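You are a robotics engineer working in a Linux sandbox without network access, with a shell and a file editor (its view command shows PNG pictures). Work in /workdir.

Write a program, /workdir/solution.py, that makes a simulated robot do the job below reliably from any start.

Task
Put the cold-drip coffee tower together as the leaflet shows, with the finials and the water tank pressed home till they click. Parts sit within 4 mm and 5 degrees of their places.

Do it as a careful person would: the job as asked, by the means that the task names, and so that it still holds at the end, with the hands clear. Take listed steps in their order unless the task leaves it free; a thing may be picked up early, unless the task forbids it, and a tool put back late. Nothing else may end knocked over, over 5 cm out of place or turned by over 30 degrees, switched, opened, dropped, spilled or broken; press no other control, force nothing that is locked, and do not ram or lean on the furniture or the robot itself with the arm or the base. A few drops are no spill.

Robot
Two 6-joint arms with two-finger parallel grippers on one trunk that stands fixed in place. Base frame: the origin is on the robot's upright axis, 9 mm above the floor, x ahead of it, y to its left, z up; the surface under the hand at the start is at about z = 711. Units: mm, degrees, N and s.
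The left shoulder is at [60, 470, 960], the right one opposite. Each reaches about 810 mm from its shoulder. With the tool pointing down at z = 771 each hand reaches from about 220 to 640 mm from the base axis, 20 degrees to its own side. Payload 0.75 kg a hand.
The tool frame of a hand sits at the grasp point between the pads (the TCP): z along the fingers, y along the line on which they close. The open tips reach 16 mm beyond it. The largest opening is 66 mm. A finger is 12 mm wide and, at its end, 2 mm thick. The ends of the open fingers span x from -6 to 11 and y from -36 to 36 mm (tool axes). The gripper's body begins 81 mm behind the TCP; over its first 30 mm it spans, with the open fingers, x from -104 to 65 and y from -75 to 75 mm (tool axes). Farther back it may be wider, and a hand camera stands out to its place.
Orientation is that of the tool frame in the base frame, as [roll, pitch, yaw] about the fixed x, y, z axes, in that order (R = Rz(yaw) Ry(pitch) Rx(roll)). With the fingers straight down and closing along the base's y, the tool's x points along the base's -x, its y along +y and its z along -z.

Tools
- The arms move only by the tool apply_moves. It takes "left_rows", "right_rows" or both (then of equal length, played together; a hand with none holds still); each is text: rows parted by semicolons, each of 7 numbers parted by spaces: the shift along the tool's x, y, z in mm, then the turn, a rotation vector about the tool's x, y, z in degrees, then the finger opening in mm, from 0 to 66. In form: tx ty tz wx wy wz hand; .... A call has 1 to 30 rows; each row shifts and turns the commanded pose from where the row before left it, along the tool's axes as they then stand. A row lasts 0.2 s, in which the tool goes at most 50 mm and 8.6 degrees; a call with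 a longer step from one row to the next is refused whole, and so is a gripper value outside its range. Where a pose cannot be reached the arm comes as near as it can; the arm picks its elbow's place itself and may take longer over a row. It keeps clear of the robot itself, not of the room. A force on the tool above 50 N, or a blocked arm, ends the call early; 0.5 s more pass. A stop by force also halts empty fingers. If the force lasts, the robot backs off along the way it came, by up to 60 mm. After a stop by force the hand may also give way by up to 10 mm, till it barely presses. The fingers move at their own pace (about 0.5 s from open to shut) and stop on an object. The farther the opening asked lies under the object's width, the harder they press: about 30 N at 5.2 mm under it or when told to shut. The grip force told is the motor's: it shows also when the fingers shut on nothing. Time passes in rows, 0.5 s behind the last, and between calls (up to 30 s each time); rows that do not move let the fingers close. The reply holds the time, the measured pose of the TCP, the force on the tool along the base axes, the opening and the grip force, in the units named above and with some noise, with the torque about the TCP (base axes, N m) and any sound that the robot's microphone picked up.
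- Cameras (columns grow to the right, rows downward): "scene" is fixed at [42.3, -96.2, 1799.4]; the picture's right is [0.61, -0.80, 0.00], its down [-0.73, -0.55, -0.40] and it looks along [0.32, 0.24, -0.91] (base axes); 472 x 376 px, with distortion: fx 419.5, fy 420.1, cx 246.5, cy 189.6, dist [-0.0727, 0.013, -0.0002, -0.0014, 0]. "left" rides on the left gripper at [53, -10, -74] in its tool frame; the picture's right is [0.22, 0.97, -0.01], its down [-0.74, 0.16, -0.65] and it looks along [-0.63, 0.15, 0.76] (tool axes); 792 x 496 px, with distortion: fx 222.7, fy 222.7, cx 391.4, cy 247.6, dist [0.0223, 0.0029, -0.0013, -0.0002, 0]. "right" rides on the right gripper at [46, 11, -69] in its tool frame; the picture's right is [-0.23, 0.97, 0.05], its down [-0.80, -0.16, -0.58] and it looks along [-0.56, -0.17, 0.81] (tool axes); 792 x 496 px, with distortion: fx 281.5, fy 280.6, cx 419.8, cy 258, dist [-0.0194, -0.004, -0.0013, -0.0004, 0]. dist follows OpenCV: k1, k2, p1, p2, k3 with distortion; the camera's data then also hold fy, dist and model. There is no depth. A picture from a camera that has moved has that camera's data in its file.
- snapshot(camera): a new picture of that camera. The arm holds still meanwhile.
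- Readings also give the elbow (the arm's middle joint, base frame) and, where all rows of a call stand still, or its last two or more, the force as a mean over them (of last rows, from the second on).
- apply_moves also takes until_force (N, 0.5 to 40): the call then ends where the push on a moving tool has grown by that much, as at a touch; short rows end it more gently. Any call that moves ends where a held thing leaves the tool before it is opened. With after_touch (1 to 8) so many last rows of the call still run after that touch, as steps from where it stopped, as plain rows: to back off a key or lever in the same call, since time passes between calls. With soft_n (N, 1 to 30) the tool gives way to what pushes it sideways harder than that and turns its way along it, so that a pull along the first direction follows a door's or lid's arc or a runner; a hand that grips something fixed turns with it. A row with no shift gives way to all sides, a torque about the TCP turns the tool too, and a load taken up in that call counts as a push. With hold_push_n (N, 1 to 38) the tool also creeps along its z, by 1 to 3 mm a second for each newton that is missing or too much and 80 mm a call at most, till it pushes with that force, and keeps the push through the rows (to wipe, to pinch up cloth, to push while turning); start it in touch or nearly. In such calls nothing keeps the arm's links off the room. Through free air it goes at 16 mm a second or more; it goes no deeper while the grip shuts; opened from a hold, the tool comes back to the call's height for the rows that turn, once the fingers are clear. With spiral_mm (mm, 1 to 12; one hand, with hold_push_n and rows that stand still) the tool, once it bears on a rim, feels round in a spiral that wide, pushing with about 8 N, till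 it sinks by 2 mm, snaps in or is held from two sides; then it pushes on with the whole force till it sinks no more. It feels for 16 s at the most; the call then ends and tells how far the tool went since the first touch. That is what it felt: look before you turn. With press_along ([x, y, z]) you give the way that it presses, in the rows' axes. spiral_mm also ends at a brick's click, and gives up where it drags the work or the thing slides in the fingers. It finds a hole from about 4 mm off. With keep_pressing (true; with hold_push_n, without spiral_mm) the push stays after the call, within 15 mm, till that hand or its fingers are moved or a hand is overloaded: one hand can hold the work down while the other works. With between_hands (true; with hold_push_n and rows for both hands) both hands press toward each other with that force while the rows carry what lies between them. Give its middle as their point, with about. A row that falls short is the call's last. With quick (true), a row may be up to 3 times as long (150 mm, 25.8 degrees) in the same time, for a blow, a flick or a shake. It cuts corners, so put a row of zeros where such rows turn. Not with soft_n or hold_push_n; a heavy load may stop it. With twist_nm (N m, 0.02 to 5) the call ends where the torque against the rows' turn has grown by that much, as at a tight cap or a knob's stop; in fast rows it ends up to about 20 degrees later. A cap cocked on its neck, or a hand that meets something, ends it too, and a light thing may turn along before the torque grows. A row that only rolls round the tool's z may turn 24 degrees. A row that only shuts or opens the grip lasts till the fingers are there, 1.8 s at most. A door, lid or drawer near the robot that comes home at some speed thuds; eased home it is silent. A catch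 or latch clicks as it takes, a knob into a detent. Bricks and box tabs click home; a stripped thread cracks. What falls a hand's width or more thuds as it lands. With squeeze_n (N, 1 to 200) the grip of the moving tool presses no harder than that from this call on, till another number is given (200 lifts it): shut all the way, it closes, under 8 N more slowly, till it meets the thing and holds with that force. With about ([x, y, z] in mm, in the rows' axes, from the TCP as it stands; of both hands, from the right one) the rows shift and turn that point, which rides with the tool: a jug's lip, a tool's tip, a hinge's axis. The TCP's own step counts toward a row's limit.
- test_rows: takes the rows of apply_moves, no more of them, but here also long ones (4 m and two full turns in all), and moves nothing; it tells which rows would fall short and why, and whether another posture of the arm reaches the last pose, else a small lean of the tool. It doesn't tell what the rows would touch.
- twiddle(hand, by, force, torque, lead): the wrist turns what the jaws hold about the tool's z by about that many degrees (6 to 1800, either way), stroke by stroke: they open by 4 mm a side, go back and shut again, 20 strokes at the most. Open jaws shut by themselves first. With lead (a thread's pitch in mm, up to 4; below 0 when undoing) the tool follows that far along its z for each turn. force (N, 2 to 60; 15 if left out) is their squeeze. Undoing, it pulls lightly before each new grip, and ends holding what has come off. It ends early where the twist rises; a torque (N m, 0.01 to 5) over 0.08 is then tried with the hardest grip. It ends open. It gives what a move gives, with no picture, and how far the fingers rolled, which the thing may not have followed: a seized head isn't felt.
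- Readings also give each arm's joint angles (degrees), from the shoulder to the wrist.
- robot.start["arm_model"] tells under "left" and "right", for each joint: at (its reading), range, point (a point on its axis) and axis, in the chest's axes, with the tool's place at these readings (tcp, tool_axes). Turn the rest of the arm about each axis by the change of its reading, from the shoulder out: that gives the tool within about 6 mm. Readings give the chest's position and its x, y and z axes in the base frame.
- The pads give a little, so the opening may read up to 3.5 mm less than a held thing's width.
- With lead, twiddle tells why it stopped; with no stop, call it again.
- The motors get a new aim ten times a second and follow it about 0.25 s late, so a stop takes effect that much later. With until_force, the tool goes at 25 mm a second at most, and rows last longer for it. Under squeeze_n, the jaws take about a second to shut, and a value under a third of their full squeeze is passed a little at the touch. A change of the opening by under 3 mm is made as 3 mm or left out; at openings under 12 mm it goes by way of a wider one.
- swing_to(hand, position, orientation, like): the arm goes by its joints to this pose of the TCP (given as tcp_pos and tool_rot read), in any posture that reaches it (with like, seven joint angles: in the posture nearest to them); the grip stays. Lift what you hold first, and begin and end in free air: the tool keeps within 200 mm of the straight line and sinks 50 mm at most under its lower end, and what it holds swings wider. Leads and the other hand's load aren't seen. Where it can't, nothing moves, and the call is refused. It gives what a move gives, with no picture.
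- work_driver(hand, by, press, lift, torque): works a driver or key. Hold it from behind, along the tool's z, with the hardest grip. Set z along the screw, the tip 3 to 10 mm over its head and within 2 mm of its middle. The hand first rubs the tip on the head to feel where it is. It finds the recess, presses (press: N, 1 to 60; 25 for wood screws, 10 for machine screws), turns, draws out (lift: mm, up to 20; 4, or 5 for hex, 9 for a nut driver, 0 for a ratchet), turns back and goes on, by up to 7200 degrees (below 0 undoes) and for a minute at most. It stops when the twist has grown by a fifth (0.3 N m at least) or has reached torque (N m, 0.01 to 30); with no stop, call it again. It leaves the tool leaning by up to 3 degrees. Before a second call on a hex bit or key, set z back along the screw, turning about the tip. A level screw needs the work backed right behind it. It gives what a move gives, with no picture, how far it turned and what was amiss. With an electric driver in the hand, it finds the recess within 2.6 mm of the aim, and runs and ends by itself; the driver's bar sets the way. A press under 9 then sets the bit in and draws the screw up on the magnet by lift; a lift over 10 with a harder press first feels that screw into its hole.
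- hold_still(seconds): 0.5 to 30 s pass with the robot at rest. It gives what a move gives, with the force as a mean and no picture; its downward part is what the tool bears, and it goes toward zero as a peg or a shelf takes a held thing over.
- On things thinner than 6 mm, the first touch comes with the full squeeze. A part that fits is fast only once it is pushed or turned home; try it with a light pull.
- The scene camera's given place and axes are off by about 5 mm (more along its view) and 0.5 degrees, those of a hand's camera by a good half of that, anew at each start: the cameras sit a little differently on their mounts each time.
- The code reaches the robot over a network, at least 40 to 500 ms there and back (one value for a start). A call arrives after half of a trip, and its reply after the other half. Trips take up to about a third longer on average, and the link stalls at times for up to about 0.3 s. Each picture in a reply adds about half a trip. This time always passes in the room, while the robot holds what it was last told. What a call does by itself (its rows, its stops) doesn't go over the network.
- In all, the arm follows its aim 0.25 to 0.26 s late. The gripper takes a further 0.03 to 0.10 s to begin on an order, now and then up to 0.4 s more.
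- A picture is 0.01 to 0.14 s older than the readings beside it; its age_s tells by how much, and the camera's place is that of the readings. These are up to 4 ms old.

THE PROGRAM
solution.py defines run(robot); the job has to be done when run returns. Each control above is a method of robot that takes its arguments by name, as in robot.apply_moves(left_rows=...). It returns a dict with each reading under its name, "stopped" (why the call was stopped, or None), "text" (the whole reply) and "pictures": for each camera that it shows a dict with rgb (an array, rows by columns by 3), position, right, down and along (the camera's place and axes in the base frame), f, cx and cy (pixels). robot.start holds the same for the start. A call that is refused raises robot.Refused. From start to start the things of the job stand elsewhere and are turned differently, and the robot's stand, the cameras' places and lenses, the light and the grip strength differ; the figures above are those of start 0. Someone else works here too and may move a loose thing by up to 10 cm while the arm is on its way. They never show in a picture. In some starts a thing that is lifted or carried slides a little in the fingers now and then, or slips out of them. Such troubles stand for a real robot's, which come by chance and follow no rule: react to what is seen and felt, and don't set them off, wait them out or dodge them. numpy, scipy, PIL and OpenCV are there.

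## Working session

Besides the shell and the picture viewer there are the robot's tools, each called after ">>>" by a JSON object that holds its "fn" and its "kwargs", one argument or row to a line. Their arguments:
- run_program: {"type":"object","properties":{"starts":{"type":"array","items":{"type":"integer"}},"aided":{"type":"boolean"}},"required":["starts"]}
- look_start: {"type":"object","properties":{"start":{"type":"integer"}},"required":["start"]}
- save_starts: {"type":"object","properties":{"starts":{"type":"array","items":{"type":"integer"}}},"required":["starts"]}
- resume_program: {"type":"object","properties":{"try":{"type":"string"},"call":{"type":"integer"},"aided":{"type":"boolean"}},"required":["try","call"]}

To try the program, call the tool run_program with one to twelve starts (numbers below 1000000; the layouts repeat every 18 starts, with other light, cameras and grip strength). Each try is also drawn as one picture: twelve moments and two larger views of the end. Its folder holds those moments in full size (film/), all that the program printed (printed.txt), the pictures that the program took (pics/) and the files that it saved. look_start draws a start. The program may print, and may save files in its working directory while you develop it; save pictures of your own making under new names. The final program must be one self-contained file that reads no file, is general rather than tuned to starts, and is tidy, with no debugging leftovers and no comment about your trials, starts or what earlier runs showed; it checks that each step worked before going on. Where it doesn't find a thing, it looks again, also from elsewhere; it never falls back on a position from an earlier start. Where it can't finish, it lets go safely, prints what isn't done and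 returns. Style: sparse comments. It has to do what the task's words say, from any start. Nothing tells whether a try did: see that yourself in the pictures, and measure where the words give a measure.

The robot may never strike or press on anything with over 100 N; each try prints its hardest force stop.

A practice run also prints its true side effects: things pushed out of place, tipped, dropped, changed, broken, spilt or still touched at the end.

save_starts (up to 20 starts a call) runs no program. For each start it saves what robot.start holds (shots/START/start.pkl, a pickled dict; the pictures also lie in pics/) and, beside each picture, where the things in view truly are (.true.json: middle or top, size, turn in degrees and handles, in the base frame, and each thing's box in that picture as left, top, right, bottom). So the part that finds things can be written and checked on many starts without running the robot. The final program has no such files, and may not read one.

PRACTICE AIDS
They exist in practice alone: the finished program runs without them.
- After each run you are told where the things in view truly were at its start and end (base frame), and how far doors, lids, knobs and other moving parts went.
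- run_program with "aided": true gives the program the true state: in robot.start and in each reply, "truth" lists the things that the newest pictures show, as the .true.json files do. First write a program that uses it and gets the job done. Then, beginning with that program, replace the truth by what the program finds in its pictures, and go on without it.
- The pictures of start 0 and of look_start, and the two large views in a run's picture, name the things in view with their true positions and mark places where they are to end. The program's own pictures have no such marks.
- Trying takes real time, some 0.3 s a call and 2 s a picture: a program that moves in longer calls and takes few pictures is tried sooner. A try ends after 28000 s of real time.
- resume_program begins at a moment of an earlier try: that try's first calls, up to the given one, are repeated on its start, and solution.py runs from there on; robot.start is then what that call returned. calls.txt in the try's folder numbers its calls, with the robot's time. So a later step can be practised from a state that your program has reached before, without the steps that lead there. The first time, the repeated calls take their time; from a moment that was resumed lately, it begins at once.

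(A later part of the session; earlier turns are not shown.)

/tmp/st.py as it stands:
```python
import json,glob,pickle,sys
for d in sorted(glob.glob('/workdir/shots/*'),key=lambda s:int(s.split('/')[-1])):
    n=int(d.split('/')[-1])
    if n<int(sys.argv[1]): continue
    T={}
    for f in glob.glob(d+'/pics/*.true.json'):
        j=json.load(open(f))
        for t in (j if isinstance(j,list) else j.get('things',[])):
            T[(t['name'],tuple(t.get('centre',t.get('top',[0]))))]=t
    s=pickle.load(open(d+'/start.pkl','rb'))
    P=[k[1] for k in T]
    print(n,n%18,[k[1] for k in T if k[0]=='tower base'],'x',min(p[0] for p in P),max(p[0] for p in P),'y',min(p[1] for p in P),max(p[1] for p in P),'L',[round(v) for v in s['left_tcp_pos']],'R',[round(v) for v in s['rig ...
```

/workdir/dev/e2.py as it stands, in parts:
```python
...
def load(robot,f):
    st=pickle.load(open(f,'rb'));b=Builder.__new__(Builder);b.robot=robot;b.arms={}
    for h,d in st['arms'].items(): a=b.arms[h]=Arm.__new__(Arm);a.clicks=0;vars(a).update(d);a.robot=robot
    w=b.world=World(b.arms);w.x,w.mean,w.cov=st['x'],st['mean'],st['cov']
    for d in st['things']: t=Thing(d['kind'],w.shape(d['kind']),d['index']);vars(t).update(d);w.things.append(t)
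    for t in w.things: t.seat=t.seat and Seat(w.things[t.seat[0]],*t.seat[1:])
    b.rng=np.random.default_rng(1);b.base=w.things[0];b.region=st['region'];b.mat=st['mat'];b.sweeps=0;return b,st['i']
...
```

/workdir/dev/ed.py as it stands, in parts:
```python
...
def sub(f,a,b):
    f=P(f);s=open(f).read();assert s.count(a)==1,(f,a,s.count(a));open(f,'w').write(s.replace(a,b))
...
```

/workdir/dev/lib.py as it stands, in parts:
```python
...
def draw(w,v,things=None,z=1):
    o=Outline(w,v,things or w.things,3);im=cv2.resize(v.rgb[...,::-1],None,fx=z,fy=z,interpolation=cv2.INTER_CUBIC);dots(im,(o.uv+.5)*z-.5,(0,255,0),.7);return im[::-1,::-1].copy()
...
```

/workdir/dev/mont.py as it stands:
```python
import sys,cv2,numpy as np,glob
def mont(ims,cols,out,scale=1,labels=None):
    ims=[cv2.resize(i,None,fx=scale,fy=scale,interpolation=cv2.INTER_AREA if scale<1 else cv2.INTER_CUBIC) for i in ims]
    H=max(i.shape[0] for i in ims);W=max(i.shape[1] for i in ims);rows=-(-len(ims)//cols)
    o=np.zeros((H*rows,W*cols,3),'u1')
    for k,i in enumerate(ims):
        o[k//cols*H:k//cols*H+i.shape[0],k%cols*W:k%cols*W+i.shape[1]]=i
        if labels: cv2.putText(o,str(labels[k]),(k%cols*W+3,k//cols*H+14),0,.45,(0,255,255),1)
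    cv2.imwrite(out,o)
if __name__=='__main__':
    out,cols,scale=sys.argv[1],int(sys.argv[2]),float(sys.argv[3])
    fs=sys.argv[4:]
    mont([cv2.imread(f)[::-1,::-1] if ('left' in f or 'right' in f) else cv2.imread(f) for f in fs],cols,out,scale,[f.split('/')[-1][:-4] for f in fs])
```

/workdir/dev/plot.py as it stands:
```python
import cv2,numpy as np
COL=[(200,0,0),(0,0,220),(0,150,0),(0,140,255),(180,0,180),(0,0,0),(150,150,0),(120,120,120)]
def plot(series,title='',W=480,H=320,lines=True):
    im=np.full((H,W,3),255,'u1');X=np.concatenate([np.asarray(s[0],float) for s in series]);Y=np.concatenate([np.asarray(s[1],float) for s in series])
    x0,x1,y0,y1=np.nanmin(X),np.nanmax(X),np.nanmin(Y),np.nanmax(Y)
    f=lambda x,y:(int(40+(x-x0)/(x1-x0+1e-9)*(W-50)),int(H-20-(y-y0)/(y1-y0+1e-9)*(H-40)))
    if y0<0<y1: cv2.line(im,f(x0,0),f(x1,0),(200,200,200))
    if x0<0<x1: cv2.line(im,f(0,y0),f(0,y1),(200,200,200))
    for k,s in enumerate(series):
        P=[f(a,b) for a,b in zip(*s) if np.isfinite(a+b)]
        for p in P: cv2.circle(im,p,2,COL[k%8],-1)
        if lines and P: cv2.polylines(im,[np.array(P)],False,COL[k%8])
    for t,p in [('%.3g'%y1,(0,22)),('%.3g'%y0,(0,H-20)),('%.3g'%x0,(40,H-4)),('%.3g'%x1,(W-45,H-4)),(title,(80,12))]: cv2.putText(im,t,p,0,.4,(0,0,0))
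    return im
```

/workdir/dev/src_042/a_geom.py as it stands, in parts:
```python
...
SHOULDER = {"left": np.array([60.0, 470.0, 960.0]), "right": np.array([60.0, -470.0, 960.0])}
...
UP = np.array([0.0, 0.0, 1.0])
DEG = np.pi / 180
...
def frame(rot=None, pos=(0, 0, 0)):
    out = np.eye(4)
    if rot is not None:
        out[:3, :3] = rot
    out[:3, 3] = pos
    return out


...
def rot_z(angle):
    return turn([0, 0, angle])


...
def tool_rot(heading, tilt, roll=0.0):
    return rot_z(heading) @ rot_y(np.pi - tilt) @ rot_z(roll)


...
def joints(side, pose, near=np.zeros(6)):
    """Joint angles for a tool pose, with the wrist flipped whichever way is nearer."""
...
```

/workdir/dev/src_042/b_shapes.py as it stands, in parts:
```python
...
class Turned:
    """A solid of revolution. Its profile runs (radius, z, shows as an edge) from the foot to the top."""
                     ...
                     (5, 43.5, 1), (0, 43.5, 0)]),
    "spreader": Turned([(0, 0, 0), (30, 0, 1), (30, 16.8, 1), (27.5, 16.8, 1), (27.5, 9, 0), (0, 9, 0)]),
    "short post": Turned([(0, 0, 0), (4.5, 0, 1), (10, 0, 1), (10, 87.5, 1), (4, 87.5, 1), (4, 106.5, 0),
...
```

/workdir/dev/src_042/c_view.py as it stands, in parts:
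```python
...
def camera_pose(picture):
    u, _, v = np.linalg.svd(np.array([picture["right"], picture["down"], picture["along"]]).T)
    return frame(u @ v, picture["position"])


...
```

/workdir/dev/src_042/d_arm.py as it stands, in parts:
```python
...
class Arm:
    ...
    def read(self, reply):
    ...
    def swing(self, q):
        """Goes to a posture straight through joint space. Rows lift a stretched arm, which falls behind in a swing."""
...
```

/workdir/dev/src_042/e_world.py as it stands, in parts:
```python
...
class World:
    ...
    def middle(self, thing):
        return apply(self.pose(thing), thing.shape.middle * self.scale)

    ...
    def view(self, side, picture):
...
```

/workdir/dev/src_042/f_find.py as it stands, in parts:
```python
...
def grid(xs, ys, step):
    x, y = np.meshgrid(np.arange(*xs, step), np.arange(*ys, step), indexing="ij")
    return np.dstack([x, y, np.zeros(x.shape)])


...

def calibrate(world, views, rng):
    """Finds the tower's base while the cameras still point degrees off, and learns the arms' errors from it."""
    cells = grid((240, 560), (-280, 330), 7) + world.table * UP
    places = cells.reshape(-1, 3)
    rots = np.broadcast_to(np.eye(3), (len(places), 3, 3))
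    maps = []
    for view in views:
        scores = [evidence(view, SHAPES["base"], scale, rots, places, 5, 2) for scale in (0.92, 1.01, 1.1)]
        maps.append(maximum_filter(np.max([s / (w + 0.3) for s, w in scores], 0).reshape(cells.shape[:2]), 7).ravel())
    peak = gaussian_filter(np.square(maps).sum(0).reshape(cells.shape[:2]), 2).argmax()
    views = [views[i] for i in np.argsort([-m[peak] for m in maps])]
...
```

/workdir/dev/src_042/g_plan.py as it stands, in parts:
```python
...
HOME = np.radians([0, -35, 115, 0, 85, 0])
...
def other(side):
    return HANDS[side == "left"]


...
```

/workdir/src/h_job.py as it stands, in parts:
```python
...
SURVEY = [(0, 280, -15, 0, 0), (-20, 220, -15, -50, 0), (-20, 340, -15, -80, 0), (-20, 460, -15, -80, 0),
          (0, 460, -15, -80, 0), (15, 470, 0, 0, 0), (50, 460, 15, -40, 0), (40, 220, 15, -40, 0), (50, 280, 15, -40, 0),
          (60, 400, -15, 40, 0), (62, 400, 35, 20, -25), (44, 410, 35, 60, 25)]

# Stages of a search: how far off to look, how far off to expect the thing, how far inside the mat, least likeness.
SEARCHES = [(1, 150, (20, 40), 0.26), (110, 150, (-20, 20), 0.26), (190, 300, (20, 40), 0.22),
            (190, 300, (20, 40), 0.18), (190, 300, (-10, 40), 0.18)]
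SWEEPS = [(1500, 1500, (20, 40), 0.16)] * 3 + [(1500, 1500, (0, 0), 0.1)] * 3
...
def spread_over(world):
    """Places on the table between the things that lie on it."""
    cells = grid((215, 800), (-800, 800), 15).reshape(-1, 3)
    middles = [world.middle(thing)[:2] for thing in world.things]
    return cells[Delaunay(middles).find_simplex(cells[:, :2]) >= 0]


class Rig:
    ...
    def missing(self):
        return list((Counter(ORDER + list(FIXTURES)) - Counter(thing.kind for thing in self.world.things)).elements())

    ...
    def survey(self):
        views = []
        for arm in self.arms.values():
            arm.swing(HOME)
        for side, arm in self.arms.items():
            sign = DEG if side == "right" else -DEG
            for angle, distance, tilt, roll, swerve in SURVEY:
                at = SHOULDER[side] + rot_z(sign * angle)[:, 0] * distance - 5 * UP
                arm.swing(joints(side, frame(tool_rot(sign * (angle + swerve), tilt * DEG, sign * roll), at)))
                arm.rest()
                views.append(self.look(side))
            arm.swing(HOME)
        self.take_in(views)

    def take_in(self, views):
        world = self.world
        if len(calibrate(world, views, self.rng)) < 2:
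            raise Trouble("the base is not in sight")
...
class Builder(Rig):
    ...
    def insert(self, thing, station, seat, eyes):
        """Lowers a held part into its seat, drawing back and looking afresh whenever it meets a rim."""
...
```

```bash
cd /workdir; P=runs/042_start142/pics; python3 dev/mont.py v/a.png 4 0.48 $(for n in 567 570 575 579 581 596 599 603 606 608 622 625 629 632 634 648 651 654 674 677; do echo $P/${n}_right.png; done)
```

```text
(no output)
```

View /workdir/v/a.png

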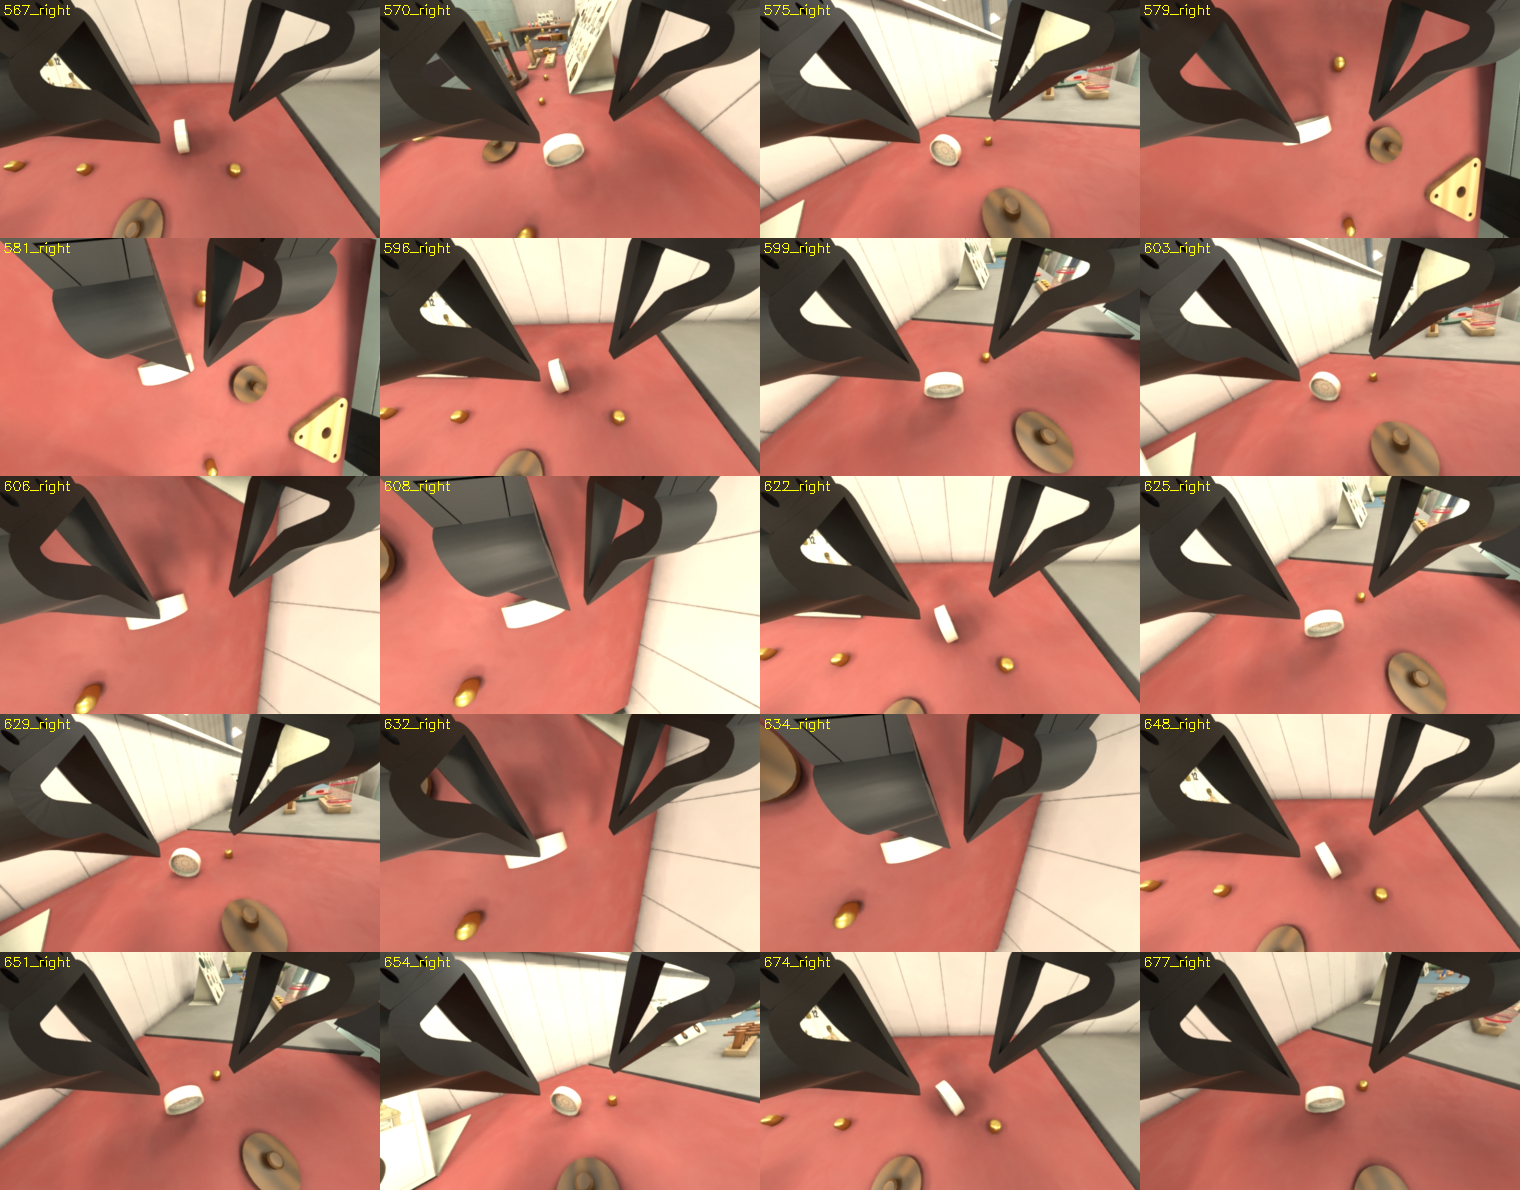

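```bash
cd /workdir; cat > /tmp/z.py <<'E'
import cv2,sys,numpy as np,glob
sys.path.insert(0,'dev')
from mont import mont
P='runs/042_start142/pics/'
ims=[];L=[]
for f in sorted(glob.glob(P+'*_right.png')):
    n=int(f.split('/')[-1].split('_')[0])
    if n<500: continue
    im=cv2.imread(f)[::-1,::-1]
    # white blob near the centre
    h=cv2.cvtColor(im,cv2.COLOR_BGR2HSV);m=((h[...,1]<70)&(h[...,2]>150)).astype('u1')
    k,lab,st,c=cv2.connectedComponentsWithStats(m)
    best=[(np.hypot(*(c[i]-[390,300])),i) for i in range(1,k) if 1500<st[i,4]<9000 and min(st[i,2:4])>52]
    if not best or min(best)[0]>90: continue
    x,y=c[min(best)[1]].astype(int)
    ims.append(im[y-55:y+55,x-55:x+55].copy());L.append(n)
print(L)
mont(ims[:28],7,'v/a.png',2,L)
E
python3 /tmp/z.py
```

```text
[503, 510, 553, 555, 579, 599, 606, 608, 625, 632, 634, 651, 657, 659, 674, 677, 699, 703, 724, 733, 754, 757, 763, 778, 781, 788, 802, 827, 855, 858]
```

View /workdir/v/a.png

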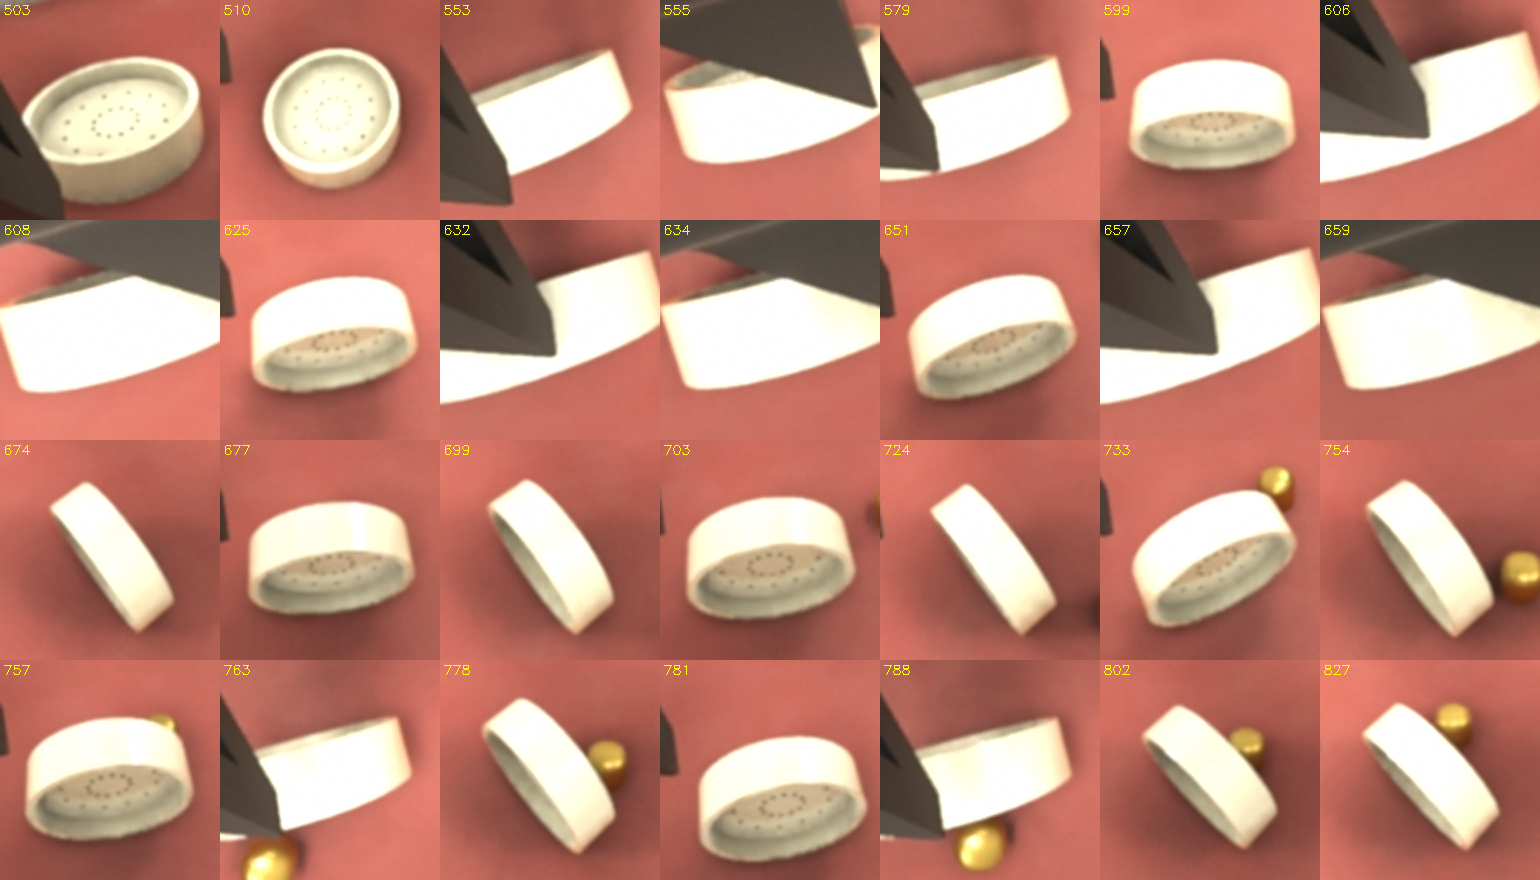

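```bash
cd /workdir
cat > /tmp/st2.py <<'E'
import json,glob,numpy as np
B={0:189,1:17,2:-107,3:1,4:112,5:161,6:65,7:20,8:-19,9:14,10:41,11:73,13:-53,14:-3,15:-124,16:40,17:-83}
seen={}
for f in glob.glob('/workdir/shots/*/pics/000_scene.json')+glob.glob('/workdir/runs/*/pics/000_scene.json'):
    n=int(f.split('/')[3].split('start')[-1].split('_')[0]);j=json.load(open(f));p,a=np.array(j['position']),np.array(j['along'])
    seen[n]=p+a*(719-p[2])/a[2]
d=np.array([[n,*v[:2],v[1]-(415 if n in(151,1069) else B[n%18])] for n,v in sorted(seen.items())])
print(len(d),np.percentile(d[:,3],[0,5,50,95,100]).round(),np.percentile(d[:,1],[0,50,100]).round(),np.sort(d[:,2]).round()[[0,1,2,-8,-7,-6,-5,-4,-3,-2,-1]])
E
python3 /tmp/st2.py; cat dev/ts.py; cat dev/tp.py; cat dev/e2.py; cat dev/rec.py
```

```text
154 [-91. -44.  13. 101. 137.] [298. 403. 532.] [-158. -144. -136.  193.  199.  201.  203.  205.  246.  377.  418.]
"""survey regression on recorded tries"""
from lib import *
runs=[f.split('/')[-2].replace('_start','_') for f in sorted(glob.glob('/workdir/runs/*/s0.pkl'))]
runs=[r for r in runs if int(r[:3])>=21];seen=set();runs=[r for r in runs[::-1] if not (r[4:] in seen or seen.add(r[4:]))]
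runs=runs[int(sys.argv[1])::2] if len(sys.argv[1])==1 else sys.argv[1:]
ALIKE=[('coaster','lid','spreader'),('filter shelf','valve shelf'),('beaker','cup')]
for d in runs:
    t0=time.time();old=loadstate(d+':0').world;R=loadrec('/workdir/runs/'+d.replace('_','_start'),False)
    class Ro: start=R[0][2]
    b=Builder(Ro);w=b.world;V=snaps(w,R,1,78)[:24];b.take_in(V);out=[]
    for t in old.things:
        e=min([norm(w.middle(u)-old.middle(t)) for u in w.all(t.kind)]+[999])
        if e>6: out.append('%s %.0f'%(t.kind,e))
    ratio=[]
    for G in ALIKE:
        for t in [t for t in w.things if t.kind in G]:
            reg=w.middle(t)[:2,None]+np.array([-15,15]);w.things.remove(t);claim_all(w,V,0)
            L={k:max(likeness(w,k,p,V) for p in candidates(w,k,ways_to_rest(w,k,False)[0][0],V,reg,b.rng)[:2]) for k in G};w.things.append(t)
            ratio+=[(L[k]/L[t.kind],t.kind+'~'+k) for k in G if k!=t.kind]
    print(d,'%.0fs'%(time.time()-t0),np.array([w.casts[s][0] for s in HANDS]),b.missing(),out,*['%.2f %s'%r for r in sorted(ratio)[::-1][:3]],flush=True)
exec(open("/workdir/dev/lib.py").read())
for s in sys.argv[1:]:
    b=loadstate(s) if '_' in s else pickle.load(open(f'/tmp/w{s}.pkl','rb'));w=b.world;out=[];t0=time.time()
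    for t in w.things: t.shape=w.shape(t.kind);t.failed=[]
    for th in itertools.islice(iter(b.hemmed_in,None),4):
        o,via=Planner(w,th,b.mat).park();out.append('PARK %s %.0f'%(th.kind,o.cost));settle(w,th,via)
    for kind in ORDER:
        if all(t.built for t in w.all(kind)): out.append(kind+' MISSING');break
        th,seat=b.choose(kind);txt=kind[:2]+kind[-1]
        bl=b.in_the_way(th)
        if bl: o,via=Planner(w,bl,b.mat).park();out.append('BLOCK %s %.0f'%(bl.kind,o.cost));settle(w,bl,via)
        for k in range(3):
            try: o,via=Planner(w,th,b.mat).plan(b.seat_pose(seat),seat.depth,b.rng)
            except Trouble: txt+=' NOPLAN';break
            txt+=' %s%d%s:%.0f'%(o.grasp.side[0],round(arccos(-o.grasp.pose[2,2])/DEG),'u'*int(o.grasp.pose[2,0]>.01),o.cost)
            if via is None: txt+='(e%d)'%(o.stations[-1].q[2]/DEG)*bool(o.stations[-1].q[2]<36*DEG);break
            settle(w,th,via);txt+='>'
        if '(e' in txt or '>' in txt or 'NO' in txt or o.cost>8 or kind=='tank': out.append(txt)
        w.put(th,b.seat_pose(seat),doubt(1,1,1,1),on=seat.host);th.built=True
    print(s,'%.0fs'%(time.time()-t0),w.pose(w.things[0])[:2,3].round(),' | '.join(out),flush=True)

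import traceback,glob
np.set_printoptions(precision=1,suppress=True,linewidth=200)
_L=None;_T=[0]
def log(*a):
    _T[0]=_R.last.get('time_s',_T[0]);print('%d/%d'%(_R.n,_T[0]),*a,file=_L,flush=True)
def save(b,i):
    r=b.robot;b.robot=None
    for a in b.arms.values(): a.robot=None
    sh=[t.shape for t in b.world.things]
    st=dict(x=b.world.x,mean=b.world.mean,cov=b.world.cov,things=[{k:v for k,v in vars(t).items() if k not in('shape','grasp','seat','failed')}|{'seat':t.seat and t.built and (b.world.things.index(t.seat.host),*t.seat[1:])} for t in b.world.things],arms={h:dict(vars(a)) for h,a in b.arms.items()},region=b.region,mat=b.mat,n=r.n,i=i)
    pickle.dump(st,open('s%d.pkl'%i,'wb'));b.robot=r;log('saved',i)
    for a in b.arms.values(): a.robot=r
def load(robot,f):
    st=pickle.load(open(f,'rb'));b=Builder.__new__(Builder);b.robot=robot;b.arms={}
    for h,d in st['arms'].items(): a=b.arms[h]=Arm.__new__(Arm);a.clicks=0;vars(a).update(d);a.robot=robot
    w=b.world=World(b.arms);w.x,w.mean,w.cov=st['x'],st['mean'],st['cov']
    for d in st['things']: t=Thing(d['kind'],w.shape(d['kind']),d['index']);vars(t).update(d);w.things.append(t)
    for t in w.things: t.seat=t.seat and Seat(w.things[t.seat[0]],*t.seat[1:])
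    b.rng=np.random.default_rng(1);b.base=w.things[0];b.region=st['region'];b.mat=st['mat'];b.sweeps=0;return b,st['i']
_obs=Rig.observe
def _observe(self,views,thing,tower=()):
    w=self.world;prior=(w.mean.copy(),w.cov.copy());ok=None
    try: ok=_obs(self,views,thing,tower);return ok
    finally:
        _dump(self,views,thing,ok,tower,prior)
_exa=Rig.examine
def _examine(self,thing,views):
    ok=_exa(self,thing,views);_dump(self,views,thing,ok,(),None);return ok
Rig.examine=_examine
def _dump(self,views,thing,ok,tower,prior):
        w=self.world
        for v in views: w.aim(v)
        pickle.dump(dict(n=_R.n,ok=ok,views=[(v.side,v.n,v.pose,v.postures,v.slack) for v in views],x=w.x.copy(),things=[(t.kind,t.index,t.anchor,t.hand,t.built) for t in w.things],wanted=[w.things.index(thing)],tower=len(tower),prior=prior,mounts={h:a.mount for h,a in self.arms.items()}),_O);_O.flush()
Rig.observe=_observe
_look=Rig.look
def _lk(self,side):
    v=_look(self,side);v.n=_R.n;return v
Rig.look=_lk
_adv=Builder.advance;_S={'i':-1}
def _advance(self,kind):
    i=len(self.tower())-1
    if i!=_S['i']: _S['i']=i;save(self,i)
    _adv(self,kind)
Builder.advance=_advance
def run(robot):
    global _L,_R,_O
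    cv2.setNumThreads(1)
    _R=robot=Rec(robot);_L=open('log.txt','w');_O=open('obs.pkl','wb')
    try:
        if robot.start.get('time_s',1)>0: b,first=load(robot,open('/workdir/dev/resume.txt').read().strip())
        else: b=Builder(robot);b.survey()
        b.build()
    except Trouble as t: log('TROUBLE',t);print(_S['i'],t)
    except Exception: log(traceback.format_exc());print(_S['i'],'crash');return
    b.finish();import resource
    print(b.undone()[:2],'cpu %d mem %d'%(time.process_time(),resource.getrusage(0).ru_maxrss/1e3))


import pickle, time
class Rec:
    """dev only: records calls and replies"""
    def __init__(s, robot):
        s.r=robot;s.start=robot.start;s.Refused=robot.Refused;s.f=open('rec.pkl','wb');s.n=s.tries=0;s.t0=time.time();s.keep('start',{},robot.start)
    def keep(s,name,k,r):
        r=dict(r);r['pictures']={c:{**p,'rgb':cv2.imencode('.png',np.asarray(p['rgb']),[cv2.IMWRITE_PNG_COMPRESSION,1])[1]} for c,p in r.get('pictures',{}).items()}
        pickle.dump((name,k,r),s.f);s.f.flush();s.last=r
    def __getattr__(s,name):
        def f(**k):
            s.tries+=1
            if s.tries>2600 or time.time()-s.t0>6000: raise SystemError('watchdog')
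            r=getattr(s.r,name)(**k);s.n+=1;s.keep(name,k,r);return r
        return f
```

>>> {"fn": "save_starts", "kwargs": {
  "starts": [151,1034,1052,1070,1088,1106,1022,1040,1058,1076,1094,1087,1105,1123,1141,1124,1142,1112,1130,1148]
}}

```text
shots/151: start.pkl, pics/000_scene.true.json, pics/000_right.true.json, pics/000_left.true.json
shots/1034: start.pkl, pics/000_scene.true.json, pics/000_right.true.json, pics/000_left.true.json
shots/1052: start.pkl, pics/000_scene.true.json, pics/000_right.true.json, pics/000_left.true.json
shots/1070: start.pkl, pics/000_scene.true.json, pics/000_right.true.json, pics/000_left.true.json
shots/1088: start.pkl, pics/000_scene.true.json, pics/000_right.true.json, pics/000_left.true.json
start 1106: the simulator could not run this start; take another
shots/1022: start.pkl, pics/000_scene.true.json, pics/000_right.true.json, pics/000_left.true.json
shots/1040: start.pkl, pics/000_scene.true.json, pics/000_right.true.json, pics/000_left.true.json
start 1058: the simulator could not run this start; take another
shots/1076: start.pkl, pics/000_scene.true.json, pics/000_right.true.json, pics/000_left.true.json
shots/1094: start.pkl, pics/000_scene.true.json, pics/000_right.true.json, pics/000_left.true.json
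start 1087: the simulator could not run this start; take another
shots/1105: start.pkl, pics/000_scene.true.json, pics/000_right.true.json, pics/000_left.true.json
start 1123: the simulator could not run this start; take another
shots/1141: start.pkl, pics/000_scene.true.json, pics/000_right.true.json, pics/000_left.true.json
shots/1124: start.pkl, pics/000_scene.true.json, pics/000_right.true.json, pics/000_left.true.json
shots/1142: start.pkl, pics/000_scene.true.json, pics/000_right.true.json, pics/000_left.true.json
shots/1112: start.pkl, pics/000_scene.true.json, pics/000_right.true.json, pics/000_left.true.json
shots/1130: start.pkl, pics/000_scene.true.json, pics/000_right.true.json, pics/000_left.true.json
shots/1148: start.pkl, pics/000_scene.true.json, pics/000_right.true.json, pics/000_left.true.json
```

```bash
cd /workdir; python3 /tmp/st.py 1019 | cut -c1-90; cat src/d_arm.py; sed -n 1,40p src/a_geom.py
```

```text
1022 14 [(338.0, -3.0, 727.0)] x 209.0 588.0 y -364.0 366.0 L [354, 327, 961] R [499, -469
1033 7 [(476.0, 20.0, 728.0)] x 237.0 611.0 y -423.0 412.0 L [406, 99, 958] R [377, -182, 
1034 8 [(337.0, -19.0, 726.0)] x 281.0 674.0 y -477.0 411.0 L [321, 151, 1029] R [371, -19
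1040 14 [(338.0, -3.0, 727.0)] x 209.0 588.0 y -364.0 366.0 L [343, 239, 1030] R [498, -46
1052 8 [(337.0, -19.0, 726.0)] x 281.0 674.0 y -477.0 411.0 L [329, 130, 1002] R [365, -20
1069 7 [(412.0, 415.0, 728.0)] x 191.0 547.0 y -28.0 807.0 L [188, 470, 913] R [187, -470,
1070 8 [(337.0, -19.0, 726.0)] x 281.0 674.0 y -477.0 411.0 L [387, 160, 959] R [415, -222
1076 14 [(338.0, -3.0, 727.0)] x 209.0 588.0 y -364.0 366.0 L [446, 331, 1027] R [498, -46
1088 8 [(337.0, -19.0, 726.0)] x 281.0 674.0 y -477.0 411.0 L [386, 162, 953] R [360, -212
1094 14 [(338.0, -3.0, 727.0)] x 209.0 588.0 y -364.0 366.0 L [379, 307, 1006] R [500, -46
1105 7 [(476.0, 20.0, 728.0)] x 237.0 611.0 y -477.0 412.0 L [337, 109, 1000] R [437, -307
1112 14 [(338.0, -3.0, 727.0)] x 209.0 588.0 y -364.0 366.0 L [403, 352, 986] R [499, -469
1124 8 [(337.0, -19.0, 726.0)] x 281.0 674.0 y -477.0 411.0 L [398, 129, 953] R [388, -154
1130 14 [(338.0, -3.0, 727.0)] x 209.0 588.0 y -364.0 366.0 L [424, 291, 1017] R [498, -46
1141 7 [(476.0, 20.0, 728.0)] x 237.0 611.0 y -423.0 412.0 L [347, 69, 981] R [351, -228, 
1142 8 [(337.0, -19.0, 726.0)] x 281.0 674.0 y -477.0 411.0 L [388, 155, 981] R [361, -209
1148 14 [(338.0, -3.0, 727.0)] x 209.0 588.0 y -364.0 366.0 L [365, 293, 1015] R [498, -46


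# ---------------------------------------------------------------- arms

class Arm:
    """Drives one soft arm in joint angles, leading each joint by the lag that its friction causes."""

    def __init__(self, robot, side):
        self.robot, self.side = robot, side
        self.signs = np.array([-1, 1, 1, -1, 1, -1]) if side == "left" else np.ones(6)
        self.clicks = 0
        self.read(robot.start)
        self.aim = self.q.copy()
        self.opening = min(self.width, WIDEST)
        self.mount = inverse(self.pose) @ camera_pose(robot.start["pictures"][side])
        self.way = np.zeros(6)

    def read(self, reply):
        side = self.side
        self.pose = frame(Rotation.from_euler("xyz", reply[side + "_tool_rot"], degrees=True).as_matrix(),
                          reply[side + "_tcp_pos"])
        self.q = np.delete(reply[side + "_joint angles"], 2) * self.signs * DEG
        self.q = self.joints_at(self.pose)
        self.width = reply[side + "_grip_width"]
        self.force = np.array(reply.get(side + "_mean force", reply[side + "_force"]))
        self.stopped = reply.get("stopped") or side + " hand out of reach" in reply.get("text", "")
        self.listen(reply)

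    def listen(self, reply):
        heard = "".join(line for line in reply.get("text", "").splitlines() if line.startswith("heard"))
        self.clicks += heard.count("snap") - heard.count("pop")

    def joints_at(self, pose):
        """The joint readings are coarse; the pose refines them."""
        weight = np.array([1, 1, 1, 60, 60, 60])
        j = jacobian(self.side, self.q) * weight[:, None]
        miss = gap(chain(self.side, self.q)[0], pose) * weight
        return self.q + np.linalg.solve(j.T @ j + 100 * np.eye(6), j.T @ miss)

    def stretch(self, q):
        """How far out the elbow, the wrist and the tool stand."""
        pose, points, _ = chain(self.side, q)
        return (np.array([points[2], points[3], pose[:3, 3]]) - points[0]) @ rot_z(q[0])[:, 0]

    def lag(self, q, way):
        """How far each joint rests from its aim after turning down (way -1) or up (way 1)."""
        out = self.stretch(q)
        load = out @ LINK_WEIGHTS
        sag = np.array([0, 0.16 + 0.185 * load, 0.36, 0, 0.02 + (out[2] - out[1]) / 900, 0])
        return (sag - way * np.array([0.09, 0.55 + 0.085 * load, 0.36, 0.07, 0.14, 0.07])) * DEG

    def line_to(self, q):
        return list(np.linspace(self.q, q, int(np.abs(q - self.q) @ [25, 25, 16, 9, 9, 8]) + 3)[1:])

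    def swing(self, q):
        """Goes to a posture straight through joint space. Rows lift a stretched arm, which falls behind in a swing."""
        stretched = list(itertools.takewhile(lambda at: self.stretch(at) @ LINK_WEIGHTS > 7, self.line_to(q)))
        if stretched and q[1] < self.q[1] - 2 * DEG:
            self.follow(stretched, keep=0.7)
            if self.stopped or np.allclose(stretched[-1], q):
                return
        way = np.where(np.abs(q - self.q) > 0.3 * DEG, np.sign(q - self.q), 0)
        aim = q - self.lag(q, way)
        pose = chain(self.side, aim)[0]
        try:
            self.read(self.robot.swing_to(
                hand=self.side, position=pose[:3, 3].tolist(),
                orientation=Rotation.from_matrix(pose[:3, :3]).as_euler("xyz", degrees=True).tolist(),
                like=np.insert(aim * self.signs / DEG, 2, 0).tolist()))
            self.way, self.aim = way, self.q - self.lag(self.q, 0) if self.stopped else aim
        except self.robot.Refused:
            log("  refused", self.q / DEG, q / DEG)
            self.follow(self.line_to(q), keep=0.7)

    def play(self, aims):
        aims = [q for a, b in zip([self.aim] + aims, aims)
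                for q in np.linspace(a, b, int(norm(jacobian(self.side, a) @ (b - a) / LONGEST_ROW)) + 2)[1:]]
        for first in range(0, len(aims), 30):
            rows = []
            for aim in aims[first:first + 30]:
                step = inverse(chain(self.side, self.aim)[0]) @ chain(self.side, aim)[0]
                rows.append(" ".join("%.4f" % v for v in (*step[:3, 3], *turn_of(step[:3, :3]) / DEG, self.opening)))
                self.aim = aim
            self.read(self.robot.apply_moves(**{self.side + "_rows": ";".join(rows)}))
            if self.stopped:
                self.aim = self.q - self.lag(self.q, 0)
                return

    def follow(self, path, keep=0.0):
        """Goes through joint angles, one row each. Each row keeps a share of the lag that the model doesn't explain."""
        here, aims = self.q, []
        unexplained = self.q - self.aim - self.lag(self.q, self.way)
        for q, ahead in zip(path, path[1:] + path[-1:]):
            self.way = np.where(np.abs(ahead - here) > STILL, np.sign(ahead - here), self.way)
            here = np.where(np.abs(q - here) > STILL, q, here)
            unexplained = unexplained * keep
            aims.append(here - self.lag(here, self.way) - unexplained)
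        self.play(aims + aims[-1:])

    def step_for(self, move):
        return joints(self.side, nudged(self.pose, move), self.q) - joints(self.side, self.pose, self.q)

    def shift(self, by):
        self.follow([self.q + self.step_for(np.r_[by, 0, 0, 0])], keep=1)

    def load_for(self, newtons):
        return -newtons * jacobian(self.side, self.q)[2] / 1000 / STIFFNESS

    def bear_down(self, newtons, move):
        """Presses straight down that much harder, and corrects the pose by a small move."""
        self.play(list(np.linspace(self.aim, self.aim + self.load_for(newtons) + self.step_for(move), 3)[[1, 2, 2]]))

    def relax(self, newtons=0.0):
        """Takes off all pressure, but for that much downward."""
        self.way = np.zeros(6)
        self.play(list(np.linspace(self.aim, self.q - self.lag(self.q, 0) + self.load_for(newtons), 3 + int(newtons))[1:]))

    def grip(self, opening):
        self.opening = float(np.clip(opening, 0, WIDEST))
        self.play([self.aim] * 2)

    def rest(self, seconds=0.5):
        self.read(self.robot.hold_still(seconds=seconds))
import contextlib
import copy
import heapq
import itertools
from collections import Counter, defaultdict, namedtuple

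import cv2
import numpy as np
from scipy.linalg import block_diag
from scipy.ndimage import gaussian_filter, maximum_filter
from scipy.spatial import ConvexHull, Delaunay, cKDTree
from scipy.spatial.transform import Rotation

HANDS = ("left", "right")
SHOULDER = {"left": np.array([60.0, 470.0, 960.0]), "right": np.array([60.0, -470.0, 960.0])}
UPPER_ARM, ELBOW_BEND, FOREARM, HAND_LENGTH = 305.94, np.arctan2(60, 300), 300.0, 199.7
UP = np.array([0.0, 0.0, 1.0])
DEG = np.pi / 180
SHUT, WIDEST = 0.5, 66.0
STIFFNESS = np.array([250, 250, 250, 120, 120, 120])
LINK_WEIGHTS = np.array([0.0079, 0.0086, 0.0028])
LONGEST_ROW = np.repeat([45, 8 * DEG], 3)
STILL = np.radians([0.02, 0.05, 0.05, 0.08, 0.04, 0.1])


# ---------------------------------------------------------------- geometry

def frame(rot=None, pos=(0, 0, 0)):
    out = np.eye(4)
    if rot is not None:
        out[:3, :3] = rot
    out[:3, 3] = pos
    return out


def inverse(pose):
    return frame(pose[:3, :3].T, -pose[:3, :3].T @ pose[:3, 3])


def apply(pose, points):
```

```bash
cd /workdir; cat dev/ed.py; cat > /tmp/e.py <<'E'
exec(open('/workdir/dev/ed.py').read())
sub('f','''def calibrate(world, views, rng):
    """Finds the tower's base while the cameras still point degrees off, and learns the arms' errors from it."""
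    cells = grid((240, 560), (-280, 330), 7) + world.table * UP''','''def calibrate(world, views, y, rng):
    """Finds the tower's base while the cameras still point degrees off, and learns the arms' errors from it."""
    cells = grid((240, 580), (y - 300, y + 300), 7) + world.table * UP''')
sub('h','''(44, 410, 35, 60, 25)]
''','''(44, 410, 35, 60, 25)]
# More of them for a mat that lies far to one side: for the arm on that side, and for the other.
OUTWARD = [(-70, 260, -15, -40, 0), (-70, 400, -15, -60, 0), (-45, 460, -15, -60, 0), (-45, 300, -15, -20, 0)]
ACROSS = [(50, 540, 25, 20, 0), (66, 580, 45, 0, 0)]
''')
sub('h','''        views = []
        for arm in self.arms.values():
            arm.swing(HOME)
        for side, arm in self.arms.items():
            sign = DEG if side == "right" else -DEG
            for angle, distance, tilt, roll, swerve in SURVEY:
''','''        # The scene camera is aimed at about the middle of the mat.
        along, eye = camera_pose(self.robot.start["pictures"]["scene"])[:3, 2:].T
        views, y = [], eye[1] + along[1] / along[2] * (self.world.table - eye[2])
        for arm in self.arms.values():
            arm.swing(HOME)
        for side, arm in self.arms.items():
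            sign, aside = (DEG, -y) if side == "right" else (-DEG, y)
            for angle, distance, tilt, roll, swerve in OUTWARD * int(aside > 280) + SURVEY + ACROSS * int(aside < -280):
''')
sub('h','''        self.take_in(views)

    def take_in(self, views):
        world = self.world
        if len(calibrate(world, views, self.rng)) < 2:''','''        self.take_in(views, y)

    def take_in(self, views, y):
        world = self.world
        if len(calibrate(world, views, y, self.rng)) < 2:''')
sub('h','''    cells = grid((215, 800), (-800, 800), 15).reshape(-1, 3)''','''    cells = grid((215, 800), (-905, 905), 15).reshape(-1, 3)''')
sub('b','''    "spreader": Turned([(0, 0, 0), (30, 0, 1), (30, 16.8, 1), (27.5, 16.8, 1), (27.5, 9, 0), (0, 9, 0)]),''',
'''    "spreader": Turned([(0, 6, 0), (27.5, 6, 0), (27.5, 0, 1), (30, 0, 1), (30, 16.8, 1), (27.5, 16.8, 1), (27.5, 9, 0),
                        (0, 9, 0)]),''')
E
python3 /tmp/e.py
cat > dev/t151.py <<'E'
from lib import *
st=pickle.load(open('/workdir/shots/151/start.pkl','rb'))
class Ro: start=st
b=Builder(Ro);w=b.world;V=[]
fs=[f for f in sorted(glob.glob('/workdir/runs/042_start151/pics/*.png')) if '000_' not in f]
for f,(angle,distance,tilt,roll,swerve) in zip(fs,SURVEY*2):
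    side='left' if 'left' in f else 'right';sign=DEG if side=='right' else -DEG
    at_=SHOULDER[side]+rot_z(sign*angle)[:,0]*distance-5*UP
    w.arms[side].q=joints(side,frame(tool_rot(sign*(angle+swerve),tilt*DEG,sign*roll),at_));w.arms[other(side)].q=HOME.copy()
    p=json.load(open(f[:-3]+'json'));p['rgb']=cv2.imread(f)[...,::-1];V.append(w.view(side,p))
t0=time.time();b.take_in(V,377);print(time.time()-t0,b.missing(),w.scale,w.table)
for t in w.things: print(t.kind,w.middle(t).round())
for a in b.arms.values(): a.robot=None
b.robot=None;pickle.dump(b,open('/tmp/w151.pkl','wb'))
mont([draw(w,v) for v in V[:4]+V[6:10]+V[20:]],3,'/workdir/v/a.png',0.64)
E
cd dev; export OMP_NUM_THREADS=1 OPENBLAS_NUM_THREADS=1; python3 t151.py
```

```text
def P(f): return f if '/' in f else __import__('glob').glob('/workdir/src/%s_*.py'%f)[0]
def sub(f,a,b):
    f=P(f);s=open(f).read();assert s.count(a)==1,(f,a,s.count(a));open(f,'w').write(s.replace(a,b))
def cut(f,a,b,new):
    f=P(f);s=open(f).read();i=s.index(a);j=s.index(b,i) if b else len(s);open(f,'w').write(s[:i]+new+s[j:])
58.05522394180298 [] 1.0399400727892618 715.8393240727062
base [413. 414. 729.]
valve shelf [385. 172. 721.]
coaster [391. -28. 722.]
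long post [386. 661. 805.]
spreader [258. -20. 725.]
long post [403. 553. 805.]
lid [434. 732. 731.]
long post [394. 607. 805.]
cup [203. 375. 750.]
short post [306. 528. 784.]
beaker [224. 631. 755.]
filter shelf [197. 180. 721.]
short post [307. 568. 784.]
sieve [548.  86. 739.]
short post [286. 654. 784.]
finial [462. -82. 725.]
finial [351.  27. 725.]
finial [464. 112. 725.]
valve [193. 806. 741.]
leaflet [636. 438. 853.]
short rack [306. 592. 721.]
long rack [394. 607. 728.]
stand [325. 752. 732.]
tank [331. 838. 750.]
```

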